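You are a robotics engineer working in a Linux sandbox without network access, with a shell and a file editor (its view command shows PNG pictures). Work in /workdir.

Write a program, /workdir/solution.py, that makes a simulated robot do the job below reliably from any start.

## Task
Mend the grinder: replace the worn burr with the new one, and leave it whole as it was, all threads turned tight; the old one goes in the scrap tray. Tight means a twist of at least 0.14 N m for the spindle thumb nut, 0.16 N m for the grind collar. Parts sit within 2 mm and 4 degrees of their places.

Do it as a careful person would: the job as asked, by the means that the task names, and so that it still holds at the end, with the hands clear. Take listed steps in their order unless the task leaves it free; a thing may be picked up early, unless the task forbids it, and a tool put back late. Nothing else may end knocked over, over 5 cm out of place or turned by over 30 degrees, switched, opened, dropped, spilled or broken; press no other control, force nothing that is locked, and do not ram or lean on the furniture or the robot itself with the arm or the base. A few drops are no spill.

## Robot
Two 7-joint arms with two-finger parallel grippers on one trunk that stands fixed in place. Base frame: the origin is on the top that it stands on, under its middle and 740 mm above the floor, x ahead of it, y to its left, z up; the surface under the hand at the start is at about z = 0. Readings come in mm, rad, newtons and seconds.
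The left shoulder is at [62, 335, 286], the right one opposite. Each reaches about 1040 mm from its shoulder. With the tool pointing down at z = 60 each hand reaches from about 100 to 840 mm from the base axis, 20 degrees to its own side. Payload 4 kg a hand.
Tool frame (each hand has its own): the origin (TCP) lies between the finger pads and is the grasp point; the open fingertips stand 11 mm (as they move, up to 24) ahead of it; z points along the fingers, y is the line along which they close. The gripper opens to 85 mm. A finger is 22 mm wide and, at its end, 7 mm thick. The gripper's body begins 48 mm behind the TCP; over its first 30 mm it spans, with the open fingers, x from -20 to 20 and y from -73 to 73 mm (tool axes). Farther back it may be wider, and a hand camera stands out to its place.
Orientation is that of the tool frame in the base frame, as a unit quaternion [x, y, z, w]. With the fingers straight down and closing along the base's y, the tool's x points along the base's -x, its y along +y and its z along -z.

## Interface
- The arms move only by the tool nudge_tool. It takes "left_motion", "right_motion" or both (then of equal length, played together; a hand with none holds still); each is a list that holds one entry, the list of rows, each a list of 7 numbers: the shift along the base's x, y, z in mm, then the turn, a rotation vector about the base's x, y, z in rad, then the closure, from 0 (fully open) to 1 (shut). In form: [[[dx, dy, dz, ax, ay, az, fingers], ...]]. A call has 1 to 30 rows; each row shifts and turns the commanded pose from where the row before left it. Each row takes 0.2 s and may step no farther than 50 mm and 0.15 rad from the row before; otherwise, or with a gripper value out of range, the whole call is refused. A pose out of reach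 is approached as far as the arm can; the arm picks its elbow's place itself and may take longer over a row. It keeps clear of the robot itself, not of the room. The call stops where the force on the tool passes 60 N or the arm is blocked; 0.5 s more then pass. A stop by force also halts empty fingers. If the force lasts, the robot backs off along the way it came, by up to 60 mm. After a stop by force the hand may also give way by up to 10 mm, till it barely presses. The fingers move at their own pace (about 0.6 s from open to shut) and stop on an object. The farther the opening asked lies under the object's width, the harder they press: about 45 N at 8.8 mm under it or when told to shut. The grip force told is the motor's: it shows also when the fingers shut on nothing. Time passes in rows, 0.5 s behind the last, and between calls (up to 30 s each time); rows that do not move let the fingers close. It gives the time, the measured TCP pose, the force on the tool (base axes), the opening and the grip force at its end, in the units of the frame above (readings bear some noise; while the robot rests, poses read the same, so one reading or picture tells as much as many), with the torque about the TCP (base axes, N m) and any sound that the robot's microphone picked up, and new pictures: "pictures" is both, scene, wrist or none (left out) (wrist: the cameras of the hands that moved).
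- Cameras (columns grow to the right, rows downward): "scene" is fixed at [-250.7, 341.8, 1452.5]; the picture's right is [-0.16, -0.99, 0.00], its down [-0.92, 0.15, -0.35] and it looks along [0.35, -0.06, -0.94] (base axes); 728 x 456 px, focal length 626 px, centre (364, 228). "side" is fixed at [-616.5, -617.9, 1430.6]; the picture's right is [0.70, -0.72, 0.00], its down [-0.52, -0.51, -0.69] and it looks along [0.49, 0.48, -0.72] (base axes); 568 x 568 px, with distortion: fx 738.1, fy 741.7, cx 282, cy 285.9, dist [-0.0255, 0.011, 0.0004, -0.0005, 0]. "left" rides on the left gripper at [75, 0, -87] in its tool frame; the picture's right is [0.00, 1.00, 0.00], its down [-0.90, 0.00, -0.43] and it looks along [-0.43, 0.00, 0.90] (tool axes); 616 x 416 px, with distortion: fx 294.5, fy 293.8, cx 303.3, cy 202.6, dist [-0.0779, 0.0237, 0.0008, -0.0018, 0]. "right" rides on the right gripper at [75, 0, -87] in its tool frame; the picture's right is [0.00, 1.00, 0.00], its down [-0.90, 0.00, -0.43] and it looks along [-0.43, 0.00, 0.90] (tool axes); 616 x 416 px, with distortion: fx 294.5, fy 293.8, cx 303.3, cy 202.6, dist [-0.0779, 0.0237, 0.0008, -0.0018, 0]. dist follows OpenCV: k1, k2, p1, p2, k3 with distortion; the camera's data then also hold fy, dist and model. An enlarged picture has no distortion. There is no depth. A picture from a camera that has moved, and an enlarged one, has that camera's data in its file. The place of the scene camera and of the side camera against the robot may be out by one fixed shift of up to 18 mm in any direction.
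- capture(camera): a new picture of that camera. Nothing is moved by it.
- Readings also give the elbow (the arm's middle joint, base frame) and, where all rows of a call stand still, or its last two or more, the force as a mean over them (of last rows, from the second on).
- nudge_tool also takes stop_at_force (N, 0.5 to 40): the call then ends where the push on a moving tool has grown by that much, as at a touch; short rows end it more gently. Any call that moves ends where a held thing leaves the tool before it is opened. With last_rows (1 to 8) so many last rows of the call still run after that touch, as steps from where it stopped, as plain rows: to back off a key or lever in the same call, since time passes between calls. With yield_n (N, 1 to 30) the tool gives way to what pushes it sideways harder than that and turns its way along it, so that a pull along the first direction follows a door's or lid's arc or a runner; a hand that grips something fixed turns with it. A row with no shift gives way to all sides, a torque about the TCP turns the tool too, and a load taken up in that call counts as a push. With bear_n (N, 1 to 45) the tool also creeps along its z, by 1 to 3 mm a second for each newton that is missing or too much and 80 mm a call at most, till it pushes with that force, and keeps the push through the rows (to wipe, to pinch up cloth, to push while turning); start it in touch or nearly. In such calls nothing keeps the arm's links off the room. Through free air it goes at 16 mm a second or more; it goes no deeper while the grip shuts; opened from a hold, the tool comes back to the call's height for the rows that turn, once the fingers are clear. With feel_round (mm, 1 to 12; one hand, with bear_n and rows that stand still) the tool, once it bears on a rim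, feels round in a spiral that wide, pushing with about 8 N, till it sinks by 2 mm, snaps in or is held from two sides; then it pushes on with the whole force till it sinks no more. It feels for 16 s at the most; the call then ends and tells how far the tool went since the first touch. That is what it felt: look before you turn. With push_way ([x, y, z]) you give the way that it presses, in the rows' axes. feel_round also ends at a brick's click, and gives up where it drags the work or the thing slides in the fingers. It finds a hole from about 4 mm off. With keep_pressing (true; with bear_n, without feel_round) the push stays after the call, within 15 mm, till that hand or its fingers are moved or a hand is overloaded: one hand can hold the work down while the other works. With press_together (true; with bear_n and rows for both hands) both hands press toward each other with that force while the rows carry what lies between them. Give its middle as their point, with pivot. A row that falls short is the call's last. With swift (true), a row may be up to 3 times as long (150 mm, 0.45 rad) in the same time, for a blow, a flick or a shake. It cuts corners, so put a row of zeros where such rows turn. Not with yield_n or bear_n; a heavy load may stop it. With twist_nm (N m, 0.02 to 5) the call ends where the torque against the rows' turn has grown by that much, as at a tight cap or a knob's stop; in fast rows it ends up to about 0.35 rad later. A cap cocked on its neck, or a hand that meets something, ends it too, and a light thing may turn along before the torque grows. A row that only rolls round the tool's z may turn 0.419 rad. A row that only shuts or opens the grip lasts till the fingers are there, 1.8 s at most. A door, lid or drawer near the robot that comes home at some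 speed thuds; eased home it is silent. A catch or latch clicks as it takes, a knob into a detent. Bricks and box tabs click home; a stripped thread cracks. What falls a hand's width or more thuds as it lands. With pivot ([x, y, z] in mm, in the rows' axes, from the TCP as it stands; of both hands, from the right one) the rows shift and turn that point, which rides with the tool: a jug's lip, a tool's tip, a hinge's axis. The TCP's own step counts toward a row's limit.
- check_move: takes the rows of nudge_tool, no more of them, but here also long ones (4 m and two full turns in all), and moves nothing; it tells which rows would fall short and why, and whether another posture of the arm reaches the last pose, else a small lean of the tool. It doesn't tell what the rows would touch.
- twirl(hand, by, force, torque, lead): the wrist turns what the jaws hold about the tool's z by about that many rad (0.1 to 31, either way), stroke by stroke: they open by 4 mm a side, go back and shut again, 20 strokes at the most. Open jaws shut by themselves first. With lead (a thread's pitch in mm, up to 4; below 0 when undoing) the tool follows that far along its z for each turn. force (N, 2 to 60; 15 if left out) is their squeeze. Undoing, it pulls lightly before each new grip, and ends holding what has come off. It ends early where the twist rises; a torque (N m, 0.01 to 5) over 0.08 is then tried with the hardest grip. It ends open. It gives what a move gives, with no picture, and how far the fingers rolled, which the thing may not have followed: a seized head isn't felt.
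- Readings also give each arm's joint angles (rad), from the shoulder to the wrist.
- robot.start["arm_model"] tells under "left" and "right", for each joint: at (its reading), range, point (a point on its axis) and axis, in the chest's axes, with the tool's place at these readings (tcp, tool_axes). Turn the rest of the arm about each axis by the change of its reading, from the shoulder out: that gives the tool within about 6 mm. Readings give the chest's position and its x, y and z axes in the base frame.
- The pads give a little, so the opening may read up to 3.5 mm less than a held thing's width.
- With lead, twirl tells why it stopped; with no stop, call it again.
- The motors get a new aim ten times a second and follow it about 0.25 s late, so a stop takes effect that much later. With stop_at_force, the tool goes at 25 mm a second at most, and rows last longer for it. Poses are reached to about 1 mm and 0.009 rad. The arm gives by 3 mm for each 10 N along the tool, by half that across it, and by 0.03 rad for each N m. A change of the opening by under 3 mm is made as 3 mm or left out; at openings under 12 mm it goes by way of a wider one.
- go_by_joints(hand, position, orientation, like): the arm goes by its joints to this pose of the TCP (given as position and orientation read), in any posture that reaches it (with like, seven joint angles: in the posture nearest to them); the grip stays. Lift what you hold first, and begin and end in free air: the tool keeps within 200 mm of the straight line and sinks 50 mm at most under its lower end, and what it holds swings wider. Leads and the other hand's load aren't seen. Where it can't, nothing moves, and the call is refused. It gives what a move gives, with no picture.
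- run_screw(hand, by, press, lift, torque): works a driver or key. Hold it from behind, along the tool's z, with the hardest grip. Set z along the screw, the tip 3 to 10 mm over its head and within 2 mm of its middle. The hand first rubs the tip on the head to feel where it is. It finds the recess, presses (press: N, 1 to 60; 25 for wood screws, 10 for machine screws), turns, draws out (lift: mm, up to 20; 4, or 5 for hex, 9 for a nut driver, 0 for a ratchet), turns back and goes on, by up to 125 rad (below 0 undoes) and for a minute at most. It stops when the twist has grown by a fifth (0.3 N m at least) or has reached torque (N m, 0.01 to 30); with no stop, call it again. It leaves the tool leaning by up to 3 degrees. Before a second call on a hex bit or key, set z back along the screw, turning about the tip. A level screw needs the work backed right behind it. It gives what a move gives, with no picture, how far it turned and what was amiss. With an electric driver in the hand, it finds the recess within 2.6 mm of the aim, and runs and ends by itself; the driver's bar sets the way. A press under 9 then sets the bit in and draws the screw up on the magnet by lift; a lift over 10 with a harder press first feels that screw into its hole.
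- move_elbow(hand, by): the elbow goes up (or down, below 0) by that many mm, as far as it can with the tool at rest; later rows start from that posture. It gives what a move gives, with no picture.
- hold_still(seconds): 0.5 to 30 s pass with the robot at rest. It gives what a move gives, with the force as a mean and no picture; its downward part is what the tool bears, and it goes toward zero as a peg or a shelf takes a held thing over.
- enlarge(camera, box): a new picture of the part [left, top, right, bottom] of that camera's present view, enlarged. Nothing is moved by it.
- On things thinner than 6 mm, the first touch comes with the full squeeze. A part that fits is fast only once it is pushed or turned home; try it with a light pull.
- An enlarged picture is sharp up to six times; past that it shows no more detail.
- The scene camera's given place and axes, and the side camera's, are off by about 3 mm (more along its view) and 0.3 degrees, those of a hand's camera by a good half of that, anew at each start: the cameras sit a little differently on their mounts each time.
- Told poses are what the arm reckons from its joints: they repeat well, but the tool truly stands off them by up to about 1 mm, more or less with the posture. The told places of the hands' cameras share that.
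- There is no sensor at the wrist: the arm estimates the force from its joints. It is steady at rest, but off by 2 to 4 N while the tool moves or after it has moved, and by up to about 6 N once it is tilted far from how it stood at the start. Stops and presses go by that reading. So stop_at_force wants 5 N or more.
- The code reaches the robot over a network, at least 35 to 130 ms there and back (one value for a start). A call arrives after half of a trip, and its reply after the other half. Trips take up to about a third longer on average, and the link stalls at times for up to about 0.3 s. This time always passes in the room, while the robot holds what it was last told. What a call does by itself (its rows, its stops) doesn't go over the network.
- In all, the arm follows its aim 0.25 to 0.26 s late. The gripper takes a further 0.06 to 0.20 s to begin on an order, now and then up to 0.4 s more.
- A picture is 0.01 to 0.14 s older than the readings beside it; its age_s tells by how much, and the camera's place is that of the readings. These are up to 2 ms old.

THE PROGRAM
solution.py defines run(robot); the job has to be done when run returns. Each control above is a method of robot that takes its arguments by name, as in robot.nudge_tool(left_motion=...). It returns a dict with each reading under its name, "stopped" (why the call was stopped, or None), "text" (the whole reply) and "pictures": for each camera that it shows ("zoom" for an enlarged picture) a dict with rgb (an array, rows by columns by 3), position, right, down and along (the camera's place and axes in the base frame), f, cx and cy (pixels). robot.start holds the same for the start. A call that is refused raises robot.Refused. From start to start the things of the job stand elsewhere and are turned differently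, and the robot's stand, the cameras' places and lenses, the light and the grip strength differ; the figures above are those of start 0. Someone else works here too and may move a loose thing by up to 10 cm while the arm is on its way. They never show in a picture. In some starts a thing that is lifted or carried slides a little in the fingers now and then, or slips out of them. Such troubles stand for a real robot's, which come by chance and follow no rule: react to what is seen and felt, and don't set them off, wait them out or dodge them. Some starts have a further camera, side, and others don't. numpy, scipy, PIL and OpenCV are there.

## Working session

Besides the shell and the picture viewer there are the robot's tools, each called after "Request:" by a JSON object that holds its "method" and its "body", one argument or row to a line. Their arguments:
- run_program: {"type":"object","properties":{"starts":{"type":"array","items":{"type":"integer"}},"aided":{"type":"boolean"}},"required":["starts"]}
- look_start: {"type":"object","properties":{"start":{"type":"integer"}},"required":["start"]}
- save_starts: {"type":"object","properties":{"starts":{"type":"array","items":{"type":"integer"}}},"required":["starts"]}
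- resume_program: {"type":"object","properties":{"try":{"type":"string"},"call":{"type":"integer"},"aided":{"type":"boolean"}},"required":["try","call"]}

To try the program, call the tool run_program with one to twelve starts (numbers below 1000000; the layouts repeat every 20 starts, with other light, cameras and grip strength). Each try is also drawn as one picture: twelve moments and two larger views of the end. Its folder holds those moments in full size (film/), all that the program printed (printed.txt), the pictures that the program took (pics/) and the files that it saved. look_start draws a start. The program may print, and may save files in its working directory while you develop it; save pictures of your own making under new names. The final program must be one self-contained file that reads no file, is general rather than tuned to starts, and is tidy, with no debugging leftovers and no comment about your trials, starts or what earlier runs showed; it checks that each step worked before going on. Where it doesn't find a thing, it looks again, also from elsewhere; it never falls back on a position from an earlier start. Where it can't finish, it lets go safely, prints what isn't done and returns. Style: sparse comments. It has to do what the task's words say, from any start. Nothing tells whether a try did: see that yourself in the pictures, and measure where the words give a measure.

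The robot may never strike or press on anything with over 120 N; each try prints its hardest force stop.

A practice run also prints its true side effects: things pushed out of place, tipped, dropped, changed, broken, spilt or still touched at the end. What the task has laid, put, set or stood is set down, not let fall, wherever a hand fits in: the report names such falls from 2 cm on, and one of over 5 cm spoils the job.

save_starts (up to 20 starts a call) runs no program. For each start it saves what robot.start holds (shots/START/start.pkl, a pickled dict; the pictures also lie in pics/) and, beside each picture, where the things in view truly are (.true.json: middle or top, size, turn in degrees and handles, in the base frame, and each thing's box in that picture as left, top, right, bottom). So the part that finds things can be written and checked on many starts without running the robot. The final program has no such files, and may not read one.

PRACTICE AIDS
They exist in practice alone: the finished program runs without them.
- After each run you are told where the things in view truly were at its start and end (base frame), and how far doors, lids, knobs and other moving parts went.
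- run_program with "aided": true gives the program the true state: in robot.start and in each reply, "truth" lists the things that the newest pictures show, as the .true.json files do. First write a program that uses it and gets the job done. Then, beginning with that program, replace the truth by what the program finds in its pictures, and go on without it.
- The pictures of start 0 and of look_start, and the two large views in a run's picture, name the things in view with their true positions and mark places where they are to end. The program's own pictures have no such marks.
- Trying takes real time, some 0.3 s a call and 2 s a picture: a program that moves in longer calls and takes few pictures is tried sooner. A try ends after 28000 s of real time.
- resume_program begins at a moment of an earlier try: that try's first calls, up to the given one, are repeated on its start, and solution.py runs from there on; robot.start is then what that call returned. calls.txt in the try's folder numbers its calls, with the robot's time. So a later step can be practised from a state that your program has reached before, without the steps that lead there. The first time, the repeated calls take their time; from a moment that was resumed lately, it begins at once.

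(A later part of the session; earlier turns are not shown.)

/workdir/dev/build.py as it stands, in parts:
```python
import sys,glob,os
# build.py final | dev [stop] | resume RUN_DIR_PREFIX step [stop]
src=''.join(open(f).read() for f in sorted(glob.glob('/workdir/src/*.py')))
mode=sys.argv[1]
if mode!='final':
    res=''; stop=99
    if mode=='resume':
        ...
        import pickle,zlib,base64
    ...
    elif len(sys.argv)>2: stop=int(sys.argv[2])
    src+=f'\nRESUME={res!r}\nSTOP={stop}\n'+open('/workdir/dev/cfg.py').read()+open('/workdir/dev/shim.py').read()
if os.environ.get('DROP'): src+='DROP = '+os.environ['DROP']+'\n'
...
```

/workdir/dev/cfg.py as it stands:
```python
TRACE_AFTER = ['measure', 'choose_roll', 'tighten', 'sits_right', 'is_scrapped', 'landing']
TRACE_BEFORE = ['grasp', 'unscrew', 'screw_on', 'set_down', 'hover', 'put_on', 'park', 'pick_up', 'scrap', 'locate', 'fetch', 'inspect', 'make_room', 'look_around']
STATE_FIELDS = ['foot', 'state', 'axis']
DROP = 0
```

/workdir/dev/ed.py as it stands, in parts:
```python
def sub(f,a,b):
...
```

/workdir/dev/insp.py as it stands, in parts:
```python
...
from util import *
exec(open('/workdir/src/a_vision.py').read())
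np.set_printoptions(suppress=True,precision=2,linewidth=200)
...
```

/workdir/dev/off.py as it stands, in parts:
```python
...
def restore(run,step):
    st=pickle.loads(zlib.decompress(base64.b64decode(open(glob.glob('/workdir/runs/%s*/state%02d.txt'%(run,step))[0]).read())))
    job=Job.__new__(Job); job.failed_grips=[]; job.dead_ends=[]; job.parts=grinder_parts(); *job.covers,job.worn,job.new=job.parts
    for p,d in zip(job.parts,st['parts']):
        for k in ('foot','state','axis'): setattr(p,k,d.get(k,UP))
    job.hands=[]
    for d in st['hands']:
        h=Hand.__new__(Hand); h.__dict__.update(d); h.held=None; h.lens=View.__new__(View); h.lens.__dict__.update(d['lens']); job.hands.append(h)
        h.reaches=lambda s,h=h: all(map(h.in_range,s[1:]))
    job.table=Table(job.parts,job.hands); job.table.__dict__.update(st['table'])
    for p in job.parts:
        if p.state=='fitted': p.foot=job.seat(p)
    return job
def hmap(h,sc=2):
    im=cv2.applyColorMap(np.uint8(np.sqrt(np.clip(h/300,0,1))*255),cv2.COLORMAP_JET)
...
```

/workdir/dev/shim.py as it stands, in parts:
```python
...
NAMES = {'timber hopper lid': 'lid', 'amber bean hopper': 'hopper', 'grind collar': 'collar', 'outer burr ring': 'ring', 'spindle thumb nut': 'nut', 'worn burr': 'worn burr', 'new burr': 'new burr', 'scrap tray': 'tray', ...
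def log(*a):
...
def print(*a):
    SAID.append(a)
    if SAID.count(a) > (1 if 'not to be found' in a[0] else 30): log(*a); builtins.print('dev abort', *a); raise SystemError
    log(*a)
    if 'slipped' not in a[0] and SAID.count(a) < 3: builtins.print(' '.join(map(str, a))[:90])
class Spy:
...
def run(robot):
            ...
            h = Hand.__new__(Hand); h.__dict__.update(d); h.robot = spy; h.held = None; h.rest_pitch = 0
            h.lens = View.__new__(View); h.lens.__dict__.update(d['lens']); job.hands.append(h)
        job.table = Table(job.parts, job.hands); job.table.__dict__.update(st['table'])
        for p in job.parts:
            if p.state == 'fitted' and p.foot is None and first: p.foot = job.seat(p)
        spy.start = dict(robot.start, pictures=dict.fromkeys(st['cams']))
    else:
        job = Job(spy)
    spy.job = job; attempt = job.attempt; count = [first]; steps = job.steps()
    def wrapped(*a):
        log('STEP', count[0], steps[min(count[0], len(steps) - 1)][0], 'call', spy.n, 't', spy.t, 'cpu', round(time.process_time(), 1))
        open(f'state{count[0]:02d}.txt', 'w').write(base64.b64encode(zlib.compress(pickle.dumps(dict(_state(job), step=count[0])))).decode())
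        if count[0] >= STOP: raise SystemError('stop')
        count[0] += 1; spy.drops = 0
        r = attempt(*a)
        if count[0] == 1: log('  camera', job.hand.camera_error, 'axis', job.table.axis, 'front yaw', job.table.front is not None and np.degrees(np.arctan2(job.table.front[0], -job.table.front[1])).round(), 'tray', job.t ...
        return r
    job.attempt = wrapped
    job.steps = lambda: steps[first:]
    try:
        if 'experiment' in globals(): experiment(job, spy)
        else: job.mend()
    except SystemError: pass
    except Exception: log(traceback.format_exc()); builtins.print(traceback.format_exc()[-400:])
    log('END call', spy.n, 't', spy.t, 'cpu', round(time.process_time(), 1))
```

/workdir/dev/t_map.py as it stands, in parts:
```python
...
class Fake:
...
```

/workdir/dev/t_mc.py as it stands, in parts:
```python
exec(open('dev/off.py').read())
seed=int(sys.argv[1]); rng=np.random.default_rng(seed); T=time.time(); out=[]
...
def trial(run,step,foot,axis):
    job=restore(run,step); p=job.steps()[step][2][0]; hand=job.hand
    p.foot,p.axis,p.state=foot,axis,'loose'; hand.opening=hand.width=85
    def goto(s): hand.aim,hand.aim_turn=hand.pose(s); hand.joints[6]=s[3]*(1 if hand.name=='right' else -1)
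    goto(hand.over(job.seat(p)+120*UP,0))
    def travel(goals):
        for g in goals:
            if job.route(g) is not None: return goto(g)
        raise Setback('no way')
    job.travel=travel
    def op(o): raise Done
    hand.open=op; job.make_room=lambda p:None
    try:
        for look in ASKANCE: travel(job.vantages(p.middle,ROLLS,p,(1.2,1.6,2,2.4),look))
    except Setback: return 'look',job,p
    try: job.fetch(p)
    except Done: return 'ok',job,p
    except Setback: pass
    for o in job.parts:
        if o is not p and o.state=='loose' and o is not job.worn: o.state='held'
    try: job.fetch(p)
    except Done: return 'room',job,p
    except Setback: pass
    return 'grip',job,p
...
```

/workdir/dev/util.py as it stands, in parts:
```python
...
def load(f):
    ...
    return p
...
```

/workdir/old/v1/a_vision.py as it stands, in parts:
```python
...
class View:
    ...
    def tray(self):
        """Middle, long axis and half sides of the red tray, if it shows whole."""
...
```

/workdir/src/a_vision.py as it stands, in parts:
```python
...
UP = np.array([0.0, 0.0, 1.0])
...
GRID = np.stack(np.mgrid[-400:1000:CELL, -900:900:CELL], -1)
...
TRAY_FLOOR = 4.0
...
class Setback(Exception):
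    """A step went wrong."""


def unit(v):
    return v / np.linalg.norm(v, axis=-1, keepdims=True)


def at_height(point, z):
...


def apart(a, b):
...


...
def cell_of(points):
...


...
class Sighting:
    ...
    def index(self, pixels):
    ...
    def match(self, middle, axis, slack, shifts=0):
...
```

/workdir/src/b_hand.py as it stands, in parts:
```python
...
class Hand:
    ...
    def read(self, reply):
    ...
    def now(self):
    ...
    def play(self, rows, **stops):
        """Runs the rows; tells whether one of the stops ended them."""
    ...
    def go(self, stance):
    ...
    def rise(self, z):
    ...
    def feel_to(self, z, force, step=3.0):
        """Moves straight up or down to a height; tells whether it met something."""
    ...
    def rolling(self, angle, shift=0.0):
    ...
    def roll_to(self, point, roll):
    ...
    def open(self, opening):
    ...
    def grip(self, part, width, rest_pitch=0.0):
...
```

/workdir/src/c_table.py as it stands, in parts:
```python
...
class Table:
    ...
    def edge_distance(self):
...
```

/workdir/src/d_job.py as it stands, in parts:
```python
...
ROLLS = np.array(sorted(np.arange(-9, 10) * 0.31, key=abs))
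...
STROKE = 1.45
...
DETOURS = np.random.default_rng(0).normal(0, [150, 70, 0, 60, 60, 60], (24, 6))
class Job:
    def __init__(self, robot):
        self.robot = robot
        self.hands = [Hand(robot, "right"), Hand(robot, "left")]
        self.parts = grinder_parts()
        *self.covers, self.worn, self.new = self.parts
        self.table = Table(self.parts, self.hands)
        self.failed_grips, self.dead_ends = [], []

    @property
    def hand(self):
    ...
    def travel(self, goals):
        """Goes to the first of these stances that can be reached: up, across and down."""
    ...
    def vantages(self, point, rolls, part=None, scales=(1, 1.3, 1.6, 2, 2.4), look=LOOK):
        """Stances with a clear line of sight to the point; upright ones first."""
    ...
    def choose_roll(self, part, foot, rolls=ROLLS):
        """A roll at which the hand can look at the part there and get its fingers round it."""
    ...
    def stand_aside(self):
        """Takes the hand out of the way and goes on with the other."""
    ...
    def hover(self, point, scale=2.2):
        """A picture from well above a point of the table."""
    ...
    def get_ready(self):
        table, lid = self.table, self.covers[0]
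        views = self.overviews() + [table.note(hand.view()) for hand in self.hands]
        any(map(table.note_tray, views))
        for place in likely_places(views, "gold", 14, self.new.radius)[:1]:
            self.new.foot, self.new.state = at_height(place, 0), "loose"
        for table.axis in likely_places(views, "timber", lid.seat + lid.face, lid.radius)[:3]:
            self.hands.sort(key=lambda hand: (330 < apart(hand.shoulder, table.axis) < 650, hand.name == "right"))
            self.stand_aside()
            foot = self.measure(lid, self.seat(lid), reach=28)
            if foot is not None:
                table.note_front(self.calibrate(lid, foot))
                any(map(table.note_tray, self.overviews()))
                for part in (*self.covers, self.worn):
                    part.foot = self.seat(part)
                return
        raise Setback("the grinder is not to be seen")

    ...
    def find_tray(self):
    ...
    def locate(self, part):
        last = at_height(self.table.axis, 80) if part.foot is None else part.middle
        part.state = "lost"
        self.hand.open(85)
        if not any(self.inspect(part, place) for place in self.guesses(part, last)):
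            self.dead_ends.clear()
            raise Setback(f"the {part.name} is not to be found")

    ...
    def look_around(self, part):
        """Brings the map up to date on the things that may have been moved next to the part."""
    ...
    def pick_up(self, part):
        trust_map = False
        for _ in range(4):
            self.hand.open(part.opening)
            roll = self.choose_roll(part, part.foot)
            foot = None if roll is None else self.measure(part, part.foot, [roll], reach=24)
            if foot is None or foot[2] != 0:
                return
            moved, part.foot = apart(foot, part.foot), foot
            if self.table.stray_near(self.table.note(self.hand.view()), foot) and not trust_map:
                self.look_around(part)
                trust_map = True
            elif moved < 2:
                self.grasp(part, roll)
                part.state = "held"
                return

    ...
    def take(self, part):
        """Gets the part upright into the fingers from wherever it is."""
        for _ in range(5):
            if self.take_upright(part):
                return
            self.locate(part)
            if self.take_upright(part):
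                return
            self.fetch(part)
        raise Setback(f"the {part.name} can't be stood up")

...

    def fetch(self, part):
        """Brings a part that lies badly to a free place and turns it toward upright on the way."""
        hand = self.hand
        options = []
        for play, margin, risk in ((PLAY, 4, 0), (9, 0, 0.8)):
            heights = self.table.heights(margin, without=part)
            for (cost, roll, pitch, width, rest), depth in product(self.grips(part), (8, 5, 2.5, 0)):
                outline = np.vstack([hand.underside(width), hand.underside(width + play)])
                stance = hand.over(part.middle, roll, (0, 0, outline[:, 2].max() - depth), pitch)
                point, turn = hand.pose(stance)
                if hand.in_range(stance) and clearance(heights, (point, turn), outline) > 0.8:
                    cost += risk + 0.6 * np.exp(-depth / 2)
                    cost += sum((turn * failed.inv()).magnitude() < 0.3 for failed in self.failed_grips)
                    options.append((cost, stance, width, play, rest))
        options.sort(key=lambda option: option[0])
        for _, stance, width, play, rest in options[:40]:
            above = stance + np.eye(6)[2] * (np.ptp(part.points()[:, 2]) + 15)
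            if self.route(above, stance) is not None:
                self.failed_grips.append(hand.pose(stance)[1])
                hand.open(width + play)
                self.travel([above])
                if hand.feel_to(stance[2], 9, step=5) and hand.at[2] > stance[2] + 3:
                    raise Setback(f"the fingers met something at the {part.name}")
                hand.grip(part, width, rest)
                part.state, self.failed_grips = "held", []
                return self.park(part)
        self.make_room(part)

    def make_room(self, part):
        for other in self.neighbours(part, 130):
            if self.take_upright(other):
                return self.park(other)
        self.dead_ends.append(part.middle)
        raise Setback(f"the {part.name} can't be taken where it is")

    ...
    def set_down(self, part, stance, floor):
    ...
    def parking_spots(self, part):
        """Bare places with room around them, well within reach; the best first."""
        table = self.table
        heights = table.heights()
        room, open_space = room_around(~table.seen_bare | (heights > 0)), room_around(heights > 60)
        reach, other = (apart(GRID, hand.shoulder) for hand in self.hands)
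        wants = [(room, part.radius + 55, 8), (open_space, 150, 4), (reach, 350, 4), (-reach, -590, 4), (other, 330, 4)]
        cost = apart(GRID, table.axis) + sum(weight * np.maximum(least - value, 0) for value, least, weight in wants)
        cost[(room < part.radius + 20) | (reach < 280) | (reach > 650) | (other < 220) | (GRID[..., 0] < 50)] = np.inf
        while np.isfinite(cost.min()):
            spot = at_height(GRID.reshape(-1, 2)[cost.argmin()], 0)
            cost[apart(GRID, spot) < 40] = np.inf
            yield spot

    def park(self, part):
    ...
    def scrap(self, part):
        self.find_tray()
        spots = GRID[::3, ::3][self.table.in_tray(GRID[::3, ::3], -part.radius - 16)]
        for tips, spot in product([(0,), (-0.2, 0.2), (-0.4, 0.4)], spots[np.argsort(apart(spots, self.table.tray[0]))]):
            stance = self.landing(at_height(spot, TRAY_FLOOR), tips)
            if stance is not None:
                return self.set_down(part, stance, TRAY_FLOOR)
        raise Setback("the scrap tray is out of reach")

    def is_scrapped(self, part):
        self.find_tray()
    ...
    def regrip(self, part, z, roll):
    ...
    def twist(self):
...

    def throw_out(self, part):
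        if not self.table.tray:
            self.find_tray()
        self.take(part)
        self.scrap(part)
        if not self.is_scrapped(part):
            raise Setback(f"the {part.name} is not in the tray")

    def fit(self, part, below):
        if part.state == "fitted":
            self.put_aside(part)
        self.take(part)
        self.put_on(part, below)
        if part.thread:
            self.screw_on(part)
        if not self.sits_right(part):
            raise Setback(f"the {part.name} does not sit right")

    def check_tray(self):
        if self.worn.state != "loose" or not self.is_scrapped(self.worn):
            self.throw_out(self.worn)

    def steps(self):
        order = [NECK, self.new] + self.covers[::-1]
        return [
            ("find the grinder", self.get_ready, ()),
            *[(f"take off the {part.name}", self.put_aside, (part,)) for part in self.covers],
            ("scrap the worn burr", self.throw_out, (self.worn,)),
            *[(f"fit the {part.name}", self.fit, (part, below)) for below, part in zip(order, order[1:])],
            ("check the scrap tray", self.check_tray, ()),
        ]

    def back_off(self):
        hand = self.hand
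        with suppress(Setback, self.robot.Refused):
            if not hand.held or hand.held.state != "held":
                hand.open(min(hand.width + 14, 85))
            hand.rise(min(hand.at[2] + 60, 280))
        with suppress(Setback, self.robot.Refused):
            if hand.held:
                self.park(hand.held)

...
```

```bash
cd /workdir && python3 - <<'E'
s=open('dev/t_map.py').read()
a=s.index('ims=[]')
open('dev/t_dry.py','w').write(s[:a]+'''
for n in range(int(sys.argv[1]),20,2):
    s=pickle.load(open(f'shots/{n}/start.pkl','rb'))
    T={t['name']:t for f in glob.glob(f'shots/{n}/pics/*.true.json') for t in json.load(open(f))['things']}
    j=Job(Fake(s)); got=[]
    def measure(p,f,rolls=(0,),*a,**k):
        j.travel(j.vantages(f+p.face*UP,rolls,p)); j.hand.joints[6]=0; got.append(j.hand.now()[[2,3]].round(1).tolist()); return f
    j.measure=measure; t0=time.time(); rolls=[]
    try:
        j.get_ready()
        for p in j.covers:
            for spot in j.parking_spots(p):
                r=j.choose_roll(p,spot,ROLLS[:9])
                if r is not None: p.foot=spot; p.state='loose'; rolls.append(float(round(r,1))); break
            else: print(n,'no room',p.name)
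        if j.table.tray: j.hover(j.table.tray[0],1.8)
        e=j.table.edge_distance()
        print(n,j.hand.name,j.hands[1].at.round(),got[1:3],max(map(abs,rolls)),'burr',j.choose_roll(j.new,at_height(T['new burr']['centre'],0)),'edge',[int(e[cell_of(q)]) for q in (s['right_position'],s['left_position'],j.table.axis)],min(int(e[cell_of(p.foot)]) for p in j.covers))
    except Setback as x: print(n,'SETBACK',x,got)
''')
E
export OMP_NUM_THREADS=1 OPENBLAS_NUM_THREADS=1; (python3 dev/t_dry.py 0 > /tmp/a.txt 2>&1 & python3 dev/t_dry.py 1 > /tmp/b.txt 2>&1; wait); cat /tmp/a.txt /tmp/b.txt | sort -n
```

```text
0 right [148. 643. 500.] [[286.5, -1.6], [286.5, 1.6]] 0.0 burr -2.48 edge [190, 135, 420] 152
1 right [ 88. 650. 500.] [[286.5, -1.6], [286.5, 1.6]] 0.0 burr -0.31 edge [281, 310, 406] 152
2 right [235. 604. 500.] [[286.5, -1.6], [286.5, 1.6]] 0.0 burr 0.62 edge [378, 396, 409] 168
3 right [ 79. 653. 500.] [[286.5, -1.6], [286.5, 1.6]] 0.0 burr 0.0 edge [220, 360, 404] 157
4 right [327. 515. 500.] [[286.5, -1.6], [286.5, 1.6]] 0.0 burr -1.8599999999999999 edge [398, 392, 411] 154
5 right [149. 642. 500.] [[286.5, -1.6], [286.5, 1.6]] 0.0 burr 0.0 edge [411, 389, 411] 252
6 right [181. 630. 500.] [[286.5, -1.6], [286.5, 1.6]] 0.0 burr 0.0 edge [355, 405, 428] 208
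7 right [307. 541. 500.] [[286.5, -1.6], [286.5, 1.6]] 0.0 burr -1.55 edge [348, 316, 408] 144
8 right [308. 540. 500.] [[286.5, -1.6], [286.5, 1.6]] 0.0 burr -1.55 edge [287, 394, 400] 171
9 right [151. 637. 500.] [[286.5, -1.6], [286.5, 1.6]] 0.0 burr 0.62 edge [365, 337, 384] 213
10 right [ 87. 652. 500.] [[286.5, -1.6], [286.5, 1.6]] 0.3 burr 0.0 edge [331, 390, 402] 242
11 right [117.  19. 500.] [[286.5, -1.6], [286.5, 1.6]] 0.0 burr 0.0 edge [293, 236, 398] 196
12 right [373. 399. 500.] [[286.5, -1.6], [286.5, 1.6]] 0.0 burr 0.0 edge [238, 297, 304] 210
13 right [181. 629. 500.] [[286.5, -1.6], [286.5, 1.6]] 0.0 burr 0.0 edge [310, 416, 407] 158
14 right [236. 604. 500.] [[286.5, -1.6], [286.5, 1.6]] 0.0 burr -0.31 edge [332, 368, 404] 152
15 right [236. 603. 500.] [[286.5, -1.6], [286.5, 1.6]] 0.0 burr 0.62 edge [290, 355, 401] 143
16 right [284. 565. 500.] [[286.5, -1.6], [286.5, 1.6]] 0.0 burr 0.0 edge [348, 317, 401] 156
17 right [263. 584. 500.] [[286.5, -1.6], [286.5, 1.6]] 0.0 burr 0.0 edge [377, 310, 411] 160
18 right [307. 541. 500.] [[286.5, -1.6], [286.5, 1.6]] 0.0 burr 0.0 edge [320, 364, 413] 157
19 right [235. 604. 500.] [[286.5, -1.6], [286.5, 1.6]] 0.0 burr 0.0 edge [284, 336, 408] 136
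```

```bash
cd /workdir && python3 - <<'E'
exec(open('dev/ed.py').read())
sub('src/a_vision.py','''    """A step went wrong."""
''','''    """A step went wrong."""


class Impasse(Setback):
    """A step went wrong in a way that another go is unlikely to mend."""
''')
J='src/d_job.py'
sub(J,'raise Setback(f"the {part.name} is not to be found")','raise Impasse(f"the {part.name} is not to be found")')
sub(J,'raise Setback(f"the {part.name} can\'t be taken where it is")','raise Impasse(f"the {part.name} can\'t be taken where it is")')
sub(J,'raise Setback(f"the {part.name} can\'t be stood up")','raise Impasse(f"the {part.name} can\'t be stood up")')
sub(J,'raise Setback("the scrap tray is out of reach")','raise Impasse("the scrap tray is out of reach")')
sub(J,'''        self.failed_grips, self.dead_ends = [], []
''','''        self.fitter = None  # the hand that works on the grinder
        self.failed_grips, self.dead_ends = [], []
        self.laid_in_tray = False
''')
sub(J,'''            self.stand_aside()
            foot =''','''            self.stand_aside()
            self.fitter = self.hand
            foot =''')
sub(J,'''                self.look_around(part)
                trust_map = True
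''','''                trust_map = True
                with suppress(Setback):
                    self.look_around(part)
''')
sub(J,'''    def fetch(self, part):
        """Brings a part that lies badly to a free place and turns it toward upright on the way."""''','''    def fetch(self, part, deliver):
        """Takes a part that lies badly and turns it toward upright on its way."""''')
sub(J,'''"held", []
                return self.park(part)''','''"held", []
                return deliver(part)''')
sub(J,'            self.fetch(part)\n','            self.fetch(part, self.park)\n')
sub(J,'''        wants = [(room, part.radius + 55, 8), (open_space, 150, 4), (reach, 350, 4), (-reach, -590, 4), (other, 330, 4)]
''','''        far = np.maximum(reach, apart(GRID, self.fitter.shoulder))
        wants = [(room, part.radius + 55, 8), (open_space, 150, 4), (reach, 350, 4), (-far, -590, 4), (other, 330, 4)]
''')
sub(J,'(reach > 650)','(far > 650)')
sub(J,'''                return self.set_down(part, stance, TRAY_FLOOR)
''','''                self.set_down(part, stance, TRAY_FLOOR)
                self.laid_in_tray = True
                return
''')
s=open(J).read()
a=s.index('    def throw_out(self'); b=s.index('    def fit(self')
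s=s[:a]+'''    def throw_out(self, part):
        if not self.table.tray:
            self.find_tray()
        if self.laid_in_tray and self.is_scrapped(part):
            return
        self.take(part)
        self.scrap(part)
        if not self.is_scrapped(part):
            raise Setback(f"the {part.name} is not in the tray")

'''+s[b:]
a=s.index('    def check_tray(self'); b=s.index('    def steps(self')
s=s[:a]+'''    def bring_in(self, part):
        self.locate(part)
        self.fetch(part, self.scrap if part is self.worn else self.park)

'''+s[b:]
s=s.replace('self.check_tray, ())','self.throw_out, (self.worn,))')
a=s.index('    def back_off(self')
s=s[:a]+'''    def let_go(self, part):
        hand = self.hand
        hand.feel_to(0, 6)
        hand.open(85)
        part.state = "lost"
        hand.rise(hand.at[2] + 60)

    def back_off(self):
        """Gets the hand clear and empty."""
        hand = self.hand
        with suppress(Setback, self.robot.Refused):
            if not hand.held or hand.held.state != "held":
                hand.open(min(hand.width + 14, 85))
            hand.rise(min(hand.at[2] + 60, 280))
        for put_down in (self.park, self.park, self.park, self.let_go):
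            with suppress(Setback, self.robot.Refused):
                if hand.held:
                    put_down(hand.held)

    def attempt(self, step, *parts):
        patience = 9
        while patience > 0:
            try:
                step(*parts)
                return True
            except (Setback, self.robot.Refused) as setback:
                print(f"Setback: {setback}")
                patience -= 3 if isinstance(setback, Impasse) else 1
                self.back_off()
        return False

    def accomplish(self, step, parts):
        """Does a step; if that fails, the other hand brings the part within reach for another go."""
        if self.attempt(step, *parts):
            return True
        if not parts or parts[0].state == "fitted" or not self.attempt(self.stand_aside):
            return False
        self.attempt(self.bring_in, parts[0])
        return self.attempt(self.stand_aside) and parts[0].state == "loose" and self.attempt(step, *parts)

    def mend(self):
        steps = self.steps()
        while steps and self.accomplish(*steps[0][1:]):
            steps.pop(0)
        with suppress(Setback, self.robot.Refused):
            self.hand.rise(300)
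        print("Not done: " + ", ".join(step[0] for step in steps) if steps else "The grinder is mended.")


def run(robot):
    Job(robot).mend()
'''
open(J,'w').write(s)
sub('dev/shim.py','attempt = job.attempt;','attempt = job.accomplish;')
sub('dev/shim.py','job.attempt = wrapped','job.accomplish = wrapped')
sub('dev/shim.py',"        for p in job.parts:\n            if p.state == 'fitted' and p.foot is None","        job.fitter = job.hand; job.laid_in_tray = first > 6\n        for p in job.parts:\n            if p.state == 'fitted' and p.foot is None")
sub('dev/shim.py',"(1 if 'not to be found' in a[0] else 30)","(LOST if 'not to be found' in a[0] else 30)")
open('dev/cfg.py','a').write('LOST = 1\n')
sub('dev/off.py','    return job\n','    job.fitter=job.hand\n    return job\n')
s=open('dev/t_mc.py').read().replace('job.fetch(p)','job.fetch(p,None)'); open('dev/t_mc.py','w').write(s)
E
cat > dev/e_left.py <<'E'

def experiment(job, spy):
    orig = job.stand_aside
    def first():
        job.hands.sort(key=lambda h: h.name == 'left'); job.stand_aside = orig; orig()
    job.stand_aside = first
    job.mend()
E
EXP=dev/e_left.py python3 dev/build.py dev
```

```text
(no output)
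```

Request:
{"method": "run_program", "body": {
  "starts": [44,47,51,57],
  "aided": true
}}

```text
start 44: the program ran to its end; ended at 996 s after 740 calls; force stops 0; side effects: none; picture: runs/029_start44/film.png
truly, at the start (base frame, mm): new burr middle [96.0, -75.0, 11.0], turned 89.0 degrees; amber bean hopper middle [343.0, 28.0, 179.0], turned -99.0 degrees; timber hopper lid middle [343.0, 28.0, 215.0], turned -99.0 degrees; grind collar middle [343.0, 28.0, 139.0], turned -99.0 degrees; decaf scrap top [313.0, -157.0, 4.0], turned -30.0 degrees; decaf grinder body middle [321.0, 31.0, 79.0], turned -99.0 degrees
truly, at the end (base frame, mm): new burr middle [343.0, 28.0, 137.0], turned 87.0 degrees; amber bean hopper middle [344.0, 28.0, 179.0], turned -99.0 degrees; timber hopper lid middle [343.0, 28.0, 215.0], turned -99.0 degrees; grind collar middle [343.0, 28.0, 139.0], turned -39.0 degrees; worn burr middle [309.0, -156.0, 15.0], turned -132.0 degrees; decaf scrap top [313.0, -157.0, 4.0], turned -30.0 degrees; decaf grinder body middle [321.0, 31.0, 79.0], turned -99.0 degrees; scrap tray middle [313.0, -157.0, 13.0], turned -30.0 degrees
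Setback: the fingers missed the new burr
Setback: the new burr does not go on
The grinder is mended.

start 47: the program ran to its end; ended at 809 s after 549 calls; force stops 0; side effects: none; picture: runs/029_start47/film.png
truly, at the start (base frame, mm): new burr middle [120.0, -21.0, 11.0], turned 128.0 degrees; amber bean hopper middle [275.0, 60.0, 179.0], turned -91.0 degrees; timber hopper lid middle [275.0, 60.0, 215.0], turned -91.0 degrees; grind collar middle [275.0, 60.0, 139.0], turned -91.0 degrees; decaf scrap top [281.0, -230.0, 4.0], turned -91.0 degrees; decaf grinder body middle [253.0, 61.0, 79.0], turned -91.0 degrees; grinder leaflet middle [442.0, 448.0, 133.0], turned -79.0 degrees; scrap tray middle [281.0, -230.0, 13.0], turned -91.0 degrees
truly, at the end (base frame, mm): new burr middle [275.0, 61.0, 137.0], turned 104.0 degrees; amber bean hopper middle [275.0, 61.0, 179.0], turned -91.0 degrees; timber hopper lid middle [275.0, 60.0, 215.0], turned -90.0 degrees; grind collar middle [275.0, 60.0, 139.0], turned -9.0 degrees; worn burr middle [284.0, -228.0, 15.0], turned -90.0 degrees; decaf scrap top [281.0, -230.0, 4.0], turned -91.0 degrees; scrap tray middle [281.0, -230.0, 13.0], turned -91.0 degrees; decaf grinder body middle [253.0, 61.0, 79.0], turned -91.0 degrees
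The grinder is mended.

start 51: the program ran to its end; ended at 923 s after 682 calls; force stops 0; side effects: none; picture: runs/029_start51/film.png
truly, at the start (base frame, mm): new burr middle [509.0, 121.0, 11.0], turned -140.0 degrees; amber bean hopper middle [550.0, -103.0, 179.0], turned 175.0 degrees; timber hopper lid middle [550.0, -103.0, 215.0], turned 175.0 degrees; grind collar middle [550.0, -103.0, 139.0], turned 175.0 degrees; decaf scrap top [260.0, -86.0, 4.0], turned 175.0 degrees; decaf grinder body middle [552.0, -81.0, 79.0], turned 175.0 degrees; scrap tray middle [260.0, -86.0, 13.0], turned 175.0 degrees
truly, at the end (base frame, mm): new burr middle [550.0, -103.0, 137.0], turned -157.0 degrees; amber bean hopper middle [550.0, -103.0, 179.0], turned 163.0 degrees; timber hopper lid middle [550.0, -103.0, 215.0], turned 174.0 degrees; grind collar middle [550.0, -103.0, 139.0], turned 88.0 degrees; worn burr middle [260.0, -83.0, 15.0], turned 156.0 degrees; decaf scrap top [260.0, -86.0, 4.0], turned 175.0 degrees; scrap tray middle [260.0, -86.0, 13.0], turned 175.0 degrees; decaf grinder body middle [552.0, -81.0, 79.0], turned 175.0 degrees
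The grinder is mended.

start 57: the program ran to its end; ended at 882 s after 615 calls; force stops 0; side effects: none; picture: runs/029_start57/film.png
truly, at the start (base frame, mm): new burr middle [263.0, -59.0, 11.0], turned 96.0 degrees; amber bean hopper middle [411.0, 117.0, 179.0], turned -104.0 degrees; timber hopper lid middle [411.0, 117.0, 215.0], turned -104.0 degrees; grind collar middle [411.0, 117.0, 139.0], turned -104.0 degrees; decaf scrap top [383.0, -44.0, 4.0], turned 75.0 degrees; scrap tray middle [383.0, -44.0, 13.0], turned 75.0 degrees; decaf grinder body middle [389.0, 122.0, 79.0], turned -104.0 degrees
truly, at the end (base frame, mm): new burr middle [411.0, 116.0, 137.0], turned 127.0 degrees; amber bean hopper middle [412.0, 116.0, 179.0], turned -105.0 degrees; timber hopper lid middle [412.0, 116.0, 215.0], turned -105.0 degrees; grind collar middle [411.0, 117.0, 139.0], turned 175.0 degrees; worn burr middle [381.0, -48.0, 15.0], turned -123.0 degrees; decaf scrap top [383.0, -44.0, 4.0], turned 75.0 degrees; decaf grinder body middle [389.0, 122.0, 79.0], turned -104.0 degrees; scrap tray middle [383.0, -44.0, 13.0], turned 75.0 degrees
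The grinder is mended.
```

```bash
cd /workdir && cat > dev/tight.py <<'E'
import sys,re,glob,numpy as np
for d in sorted(sum((glob.glob('/workdir/runs/%s*'%r) for r in sys.argv[1:]),[])):
    L=open(d+'/log.txt').read().split('\n'); yaw={}; out=[]; on=None
    for i,l in enumerate(L):
        m=re.match(r'\s+TRUTH (.*?) \[(.*?)\] (\S+) (\S+)',l)
        if m:
            if m[1]==on: tot+=(yaw[on]-float(m[4])+120)%360-120
            yaw[m[1]]=float(m[4])
        m=re.match(r'  > screw_on \((.*)\)',l)
        if m: on=m[1]; tot=0; tries=0; mz=[]
        m=re.search(r' n1 d\S+.*? a-0.04 .* g (\S+) .* Mz (\S+)',l)
        if m and on: mz.append((float(m[1])>10,float(m[2])))
        if '< tighten' in l:
            tries+=1
            if 'True' in l:
                idle=np.mean([v for g,v in mz if not g]); on_=[v-idle for g,v in mz if g]
                out.append('%s %4.0f° x%d n%2d %.2f'%(on[0],tot-(2160 if on=='nut' else 1080),tries,len(on_),np.mean(on_[-3:]))); on=None
            mz=[]
    print(d[14:].replace('_start',':'),*out,sep=' | ')
E
python3 dev/tight.py 026 027 028 029 | grep "|" | paste - -
```

```text
026:44 | n -2160° x1 n13 0.31 | c -719° x1 n 2 0.80	026:48 | n -2068° x2 n 2 0.36 | c -720° x1 n 2 0.61
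026:50 | n -2160° x1 n 3 0.37 | c -730° x1 n 7 0.42	026:51 | n -2160° x1 n16 0.37 | c -732° x1 n 6 0.52
026:53 | n -2029° x2 n15 0.36 | c -719° x1 n 2 0.94	026:54 | n -2055° x1 n 2 0.35 | c -720° x1 n 3 0.42
026:55 | n -2146° x1 n19 0.36 | c -721° x1 n 5 0.45	026:56 | n -2160° x1 n20 0.34 | c -723° x1 n 3 0.40
026:57 | n -2160° x1 n 4 0.38 | c -729° x1 n 5 0.42	026:58 | n -2160° x1 n 3 0.36 | c -719° x1 n 2 0.76
026:59 | n -2160° x1 n15 0.35 | c -719° x1 n 2 1.20	027:41 | n -2312° x2 n 3 0.34 | c -365° x2 n 3 0.39
027:43 | n -2057° x1 n 2 0.35 | c -719° x1 n 2 0.45	027:49 | n -2055° x1 n 2 0.41 | c -738° x1 n 8 0.33
028:42 | n -2054° x1 n 2 0.39 | c -720° x1 n 2 0.63	028:44 | n -2059° x1 n 2 0.34 | c -719° x1 n 2 0.62
028:47 | n -2066° x1 n 6 0.37 | c -721° x1 n 3 0.35	028:48 | n -1954° x3 n 2 0.39 | c -721° x2 n 3 0.50
028:51 | n -2061° x1 n 4 0.29 | c -718° x1 n 3 0.38	028:52 | n -2372° x5 n17 0.34 | c -732° x2 n 2 0.95
028:58 | n -2014° x3 n 9 0.31 | c -727° x1 n 7 0.44	029:44 | n -2056° x1 n 8 0.32 | c -720° x1 n 2 0.96
029:47 | n -2059° x1 n10 0.30 | c -733° x1 n 7 0.45	029:51 | n -2059° x1 n14 0.28 | c -724° x1 n 2 0.47
029:57 | n -2043° x2 n 4 0.34 | c -721° x2 n 2 0.36	
```

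```bash
cd /workdir && for r in 026_start59 027_start49; do grep -A75 "> screw_on (collar" runs/$r/log.txt | sed '/< tighten/q' | grep "TRUTH collar\| o45 " | sed 's/.*TRUTH collar/   T/; s/.* a\(-*[0-9.]*\) o45.*-> \[[-0-9.]*, [-0-9.]*, \([0-9.]*\)\].* Mz \([-0-9.]*\).*el [-0-9]*/\1 z\2 M\3/; s/(right hand).*//; s/\[[0-9.]*, [0-9.]*, //' | tr '\n' ';' | sed 's/  */ /g'; echo; echo; done
```

```text
-1.45 z152.2 M0.12 ; T 143.0] 0 103.0;0.00 z151.6 M-0.05 ;-2.90 z150.9 M-0.08 ;0.00 z151.2 M0.04 ;-2.90 z150.5 M-0.1 ; T 142.0] 0 130.0;0.00 z149.5 M0.01 ;-2.90 z148.9 M0.08 ; T 141.0] 0 -36.0;0.00 z148.7 M-0.04 ;-2.90 z148.1 M0.09 ;0.00 z148.0 M0.07 ;-2.90 z147.2 M0.1 ; T 140.0] 0 -9.0;0.00 z146.5 M0.1 ;-2.90 z145.6 M0.04 ['stopped in row 15 ; T 139.0] 0 -174.0;0.00 z146.7 M0.01 ;-0.04 z146.8 M1.07 ;-0.04 z146.7 M1.24 ;

-1.45 z152.0 M-0.06 ; T 143.0] 0 105.0;0.00 z152.0 M-0.11 ;-2.90 z151.5 M-0.02 ;0.00 z150.9 M-0.2 ;-2.90 z150.3 M-0.04 ; T 142.0] 0 131.0;0.00 z149.9 M-0.11 ;-2.90 z149.2 M-0.05 ; T 141.0] 0 -35.0;0.00 z149.1 M-0.13 ;-2.90 z148.5 M-0.13 ;0.00 z148.3 M-0.05 ;-2.90 z147.7 M-0.07 ; T 140.0] 0 -9.0;0.00 z147.6 M-0.18 ;-2.90 z146.9 M-0.2 ['stopped in row 14 ; T 139.0] 0 -154.0;0.00 z148.1 M-0.09 ;-0.04 z148.1 M0.09 ;-0.04 z148.1 M0.1 ;-0.04 z148.1 M0.1 ;-0.04 z148.1 M0.1 ;-0.04 z148.1 M0.13 ;-0.04 z148.0 M0.2 ;-0.04 z148.0 M0.23 ;-0.04 z148.0 M0.26 ;
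```

```bash
cd /workdir && cat > dev/e_torque.py <<'E'

def experiment(job, spy):
    yaw = {}
    tr = Spy.truth
    def truth(s, r):
        tr(s, r)
        for t in r.get('truth', []) or []:
            n = NAMES.get(t['name'])
            if n in ('nut', 'collar'): yaw[n] = yaw.get(n, t['yaw']) + (t['yaw'] - yaw.get(n, t['yaw']) + 240) % 360 - 240
    Spy.truth = truth
    def screw_on(part):
        hand = job.hand; y0 = yaw[part.name]
        lead, left = part.lead / (2 * np.pi), 2 * np.pi * part.turns - 1.5
        while left > 0.01:
            start = hand.now()[3]; angle = min(STROKE + start, left)
            hand.play(hand.rolling(-angle, -angle * lead - 0.5), twist_nm=0.5)
            left -= start - hand.now()[3]
            job.regrip(part, part.seat + part.grip + max(left, 0) * lead, STROKE)
        hand.open(part.width + 10)
        hand.roll_to(at_height(job.table.axis, hand.at[2] + 1), 1.3)
        idle = [job.twist() for _ in range(12)]
        hand.grip(part, part.width); out = []
        for _ in range(48):
            out.append((round(job.twist() - np.mean(idle), 2), y0 - yaw[part.name] - 360 * part.turns))
            if out[-1][0] > 0.8: break
        hand.open(part.width + 10)
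        after = [job.twist() for _ in range(10)]
        pickle.dump((idle, out, after, y0 - yaw[part.name] - 360 * part.turns), open(part.name + '.pkl', 'wb'))
    job.screw_on = screw_on
    job.mend()
E
EXP=dev/e_torque.py python3 dev/build.py dev 11
```

```text
(no output)
```

Request:
{"method": "run_program", "body": {
  "starts": [41,43,49,54,56,59],
  "aided": true
}}

```text
start 41: the program ran to its end; ended at 806 s after 587 calls; force stops 0; side effects: none; picture: runs/030_start41/film.png
truly, at the start (base frame, mm): new burr middle [150.0, 27.0, 11.0], turned 151.0 degrees; amber bean hopper middle [234.0, 204.0, 179.0], turned -83.0 degrees; timber hopper lid middle [234.0, 204.0, 215.0], turned -83.0 degrees; grind collar middle [234.0, 204.0, 139.0], turned -83.0 degrees; decaf scrap top [278.0, -83.0, 4.0], turned -83.0 degrees; decaf grinder body middle [212.0, 201.0, 79.0], turned -83.0 degrees; grinder leaflet middle [343.0, 594.0, 133.0], turned -71.0 degrees
truly, at the end (base frame, mm): new burr middle [234.0, 204.0, 137.0], turned 165.0 degrees; outer burr ring middle [234.0, 204.0, 137.0], turned -84.0 degrees; amber bean hopper middle [394.0, 15.0, 28.0], turned -109.0 degrees; timber hopper lid middle [429.0, 123.0, 14.0], turned -104.0 degrees; spindle thumb nut middle [234.0, 204.0, 156.0], turned -101.0 degrees; grind collar middle [234.0, 204.0, 139.0], turned -165.0 degrees; worn burr middle [273.0, -85.0, 15.0], turned -124.0 degrees; decaf scrap top [278.0, -83.0, 4.0], turned -83.0 degrees; decaf grinder body middle [212.0, 201.0, 79.0], turned -83.0 degrees; scrap tray middle [278.0, -83.0, 13.0], turned -83.0 degrees

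start 43: the program ran to its end; ended at 824 s after 593 calls; force stops 0; side effects: none; picture: runs/030_start43/film.png
truly, at the start (base frame, mm): new burr middle [6.0, 111.0, 11.0], turned 68.0 degrees; amber bean hopper middle [267.0, 247.0, 179.0], turned -88.0 degrees; timber hopper lid middle [267.0, 247.0, 215.0], turned -88.0 degrees; grind collar middle [267.0, 247.0, 139.0], turned -88.0 degrees; decaf scrap top [286.0, -43.0, 4.0], turned -88.0 degrees; grinder leaflet middle [408.0, 607.0, 133.0], turned -88.0 degrees; decaf grinder body middle [244.0, 246.0, 79.0], turned -88.0 degrees; scrap tray middle [286.0, -43.0, 13.0], turned -88.0 degrees
truly, at the end (base frame, mm): new burr middle [267.0, 247.0, 137.0], turned 41.0 degrees; outer burr ring middle [267.0, 247.0, 137.0], turned -88.0 degrees; amber bean hopper middle [428.0, -20.0, 28.0], turned -118.0 degrees; timber hopper lid middle [412.0, 93.0, 14.0], turned -108.0 degrees; spindle thumb nut middle [267.0, 247.0, 156.0], turned -103.0 degrees; grind collar middle [267.0, 247.0, 139.0], turned -7.0 degrees; worn burr middle [284.0, -48.0, 15.0], turned -107.0 degrees; decaf scrap top [286.0, -43.0, 4.0], turned -88.0 degrees; decaf grinder body middle [244.0, 246.0, 79.0], turned -88.0 degrees; scrap tray middle [286.0, -43.0, 13.0], turned -88.0 degrees

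start 49: the program ran to its end; ended at 842 s after 589 calls; force stops 0; side effects: none; picture: runs/030_start49/film.png
truly, at the start (base frame, mm): new burr middle [433.0, 79.0, 11.0], turned -116.0 degrees; amber bean hopper middle [347.0, 181.0, 179.0], turned -84.0 degrees; timber hopper lid middle [347.0, 181.0, 215.0], turned -84.0 degrees; grind collar middle [347.0, 181.0, 139.0], turned -84.0 degrees; decaf scrap top [298.0, -85.0, 4.0], turned -129.0 degrees; scrap tray middle [298.0, -85.0, 13.0], turned -129.0 degrees; decaf grinder body middle [325.0, 179.0, 79.0], turned -84.0 degrees
truly, at the end (base frame, mm): new burr middle [347.0, 181.0, 137.0], turned -135.0 degrees; outer burr ring middle [348.0, 181.0, 137.0], turned -84.0 degrees; amber bean hopper middle [211.0, 28.0, 28.0], turned -78.0 degrees; timber hopper lid middle [519.0, 29.0, 14.0], turned -107.0 degrees; spindle thumb nut middle [347.0, 181.0, 156.0], turned -113.0 degrees; grind collar middle [347.0, 181.0, 139.0], turned -171.0 degrees; worn burr middle [296.0, -84.0, 15.0], turned -152.0 degrees; decaf scrap top [298.0, -85.0, 4.0], turned -129.0 degrees; decaf grinder body middle [325.0, 179.0, 79.0], turned -84.0 degrees; scrap tray middle [298.0, -85.0, 13.0], turned -129.0 degrees; grinder leaflet middle [580.0, 414.0, 133.0], turned -76.0 degrees

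start 54: the program ran to its end; ended at 832 s after 598 calls; force stops 0; side effects: none; picture: runs/030_start54/film.png
truly, at the start (base frame, mm): new burr middle [226.0, -18.0, 11.0], turned -80.0 degrees; amber bean hopper middle [294.0, 134.0, 179.0], turned -90.0 degrees; timber hopper lid middle [294.0, 134.0, 215.0], turned -90.0 degrees; grind collar middle [294.0, 134.0, 139.0], turned -90.0 degrees; decaf scrap top [303.0, -156.0, 4.0], turned -90.0 degrees; grinder leaflet middle [440.0, 476.0, 133.0], turned -88.0 degrees; decaf grinder body middle [272.0, 134.0, 79.0], turned -90.0 degrees; scrap tray middle [303.0, -156.0, 13.0], turned -90.0 degrees
truly, at the end (base frame, mm): new burr middle [294.0, 134.0, 137.0], turned -63.0 degrees; outer burr ring middle [294.0, 134.0, 137.0], turned -90.0 degrees; amber bean hopper middle [431.0, -27.0, 28.0], turned -114.0 degrees; timber hopper lid middle [492.0, 69.0, 14.0], turned -111.0 degrees; spindle thumb nut middle [294.0, 134.0, 156.0], turned -112.0 degrees; grind collar middle [294.0, 134.0, 139.0], turned -7.0 degrees; worn burr middle [308.0, -155.0, 15.0], turned -118.0 degrees; decaf scrap top [303.0, -156.0, 4.0], turned -90.0 degrees; decaf grinder body middle [272.0, 134.0, 79.0], turned -90.0 degrees; scrap tray middle [303.0, -156.0, 13.0], turned -90.0 degrees; grinder leaflet middle [440.0, 476.0, 133.0], turned -88.0 degrees

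start 56: the program ran to its end; ended at 807 s after 592 calls; force stops 0; side effects: none; picture: runs/030_start56/film.png
truly, at the start (base frame, mm): new burr middle [215.0, -80.0, 11.0], turned 120.0 degrees; amber bean hopper middle [273.0, 81.0, 179.0], turned -85.0 degrees; timber hopper lid middle [273.0, 81.0, 215.0], turned -85.0 degrees; grind collar middle [273.0, 81.0, 139.0], turned -85.0 degrees; decaf scrap top [311.0, -207.0, 4.0], turned -85.0 degrees; decaf grinder body middle [251.0, 79.0, 79.0], turned -85.0 degrees; grinder leaflet middle [452.0, 413.0, 133.0], turned -84.0 degrees; scrap tray middle [311.0, -207.0, 13.0], turned -85.0 degrees
truly, at the end (base frame, mm): new burr middle [274.0, 82.0, 137.0], turned 120.0 degrees; outer burr ring middle [274.0, 82.0, 137.0], turned -85.0 degrees; amber bean hopper middle [432.0, -60.0, 28.0], turned -111.0 degrees; timber hopper lid middle [477.0, 55.0, 14.0], turned -104.0 degrees; spindle thumb nut middle [273.0, 81.0, 156.0], turned -111.0 degrees; grind collar middle [273.0, 81.0, 139.0], turned -167.0 degrees; worn burr middle [308.0, -204.0, 15.0], turned -120.0 degrees; decaf scrap top [311.0, -207.0, 4.0], turned -85.0 degrees; decaf grinder body middle [251.0, 79.0, 79.0], turned -85.0 degrees; scrap tray middle [311.0, -207.0, 13.0], turned -85.0 degrees; grinder leaflet middle [452.0, 413.0, 133.0], turned -84.0 degrees

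start 59: the program ran to its end; ended at 811 s after 593 calls; force stops 0; side effects: none; picture: runs/030_start59/film.png
truly, at the start (base frame, mm): new burr middle [287.0, 2.0, 11.0], turned 112.0 degrees; amber bean hopper middle [251.0, 130.0, 179.0], turned -90.0 degrees; timber hopper lid middle [251.0, 130.0, 215.0], turned -90.0 degrees; grind collar middle [251.0, 130.0, 139.0], turned -90.0 degrees; decaf scrap top [260.0, -160.0, 4.0], turned -90.0 degrees; scrap tray middle [260.0, -160.0, 13.0], turned -90.0 degrees; decaf grinder body middle [228.0, 130.0, 79.0], turned -90.0 degrees
truly, at the end (base frame, mm): new burr middle [251.0, 131.0, 137.0], turned 118.0 degrees; outer burr ring middle [251.0, 130.0, 137.0], turned -91.0 degrees; amber bean hopper middle [396.0, -87.0, 28.0], turned -122.0 degrees; timber hopper lid middle [431.0, 20.0, 14.0], turned -115.0 degrees; spindle thumb nut middle [251.0, 130.0, 156.0], turned -105.0 degrees; grind collar middle [251.0, 130.0, 139.0], turned -170.0 degrees; worn burr middle [259.0, -157.0, 15.0], turned -116.0 degrees; decaf scrap top [260.0, -160.0, 4.0], turned -90.0 degrees; decaf grinder body middle [228.0, 130.0, 79.0], turned -90.0 degrees; scrap tray middle [260.0, -160.0, 13.0], turned -90.0 degrees; grinder leaflet middle [504.0, 381.0, 133.0], turned -92.0 degrees
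```

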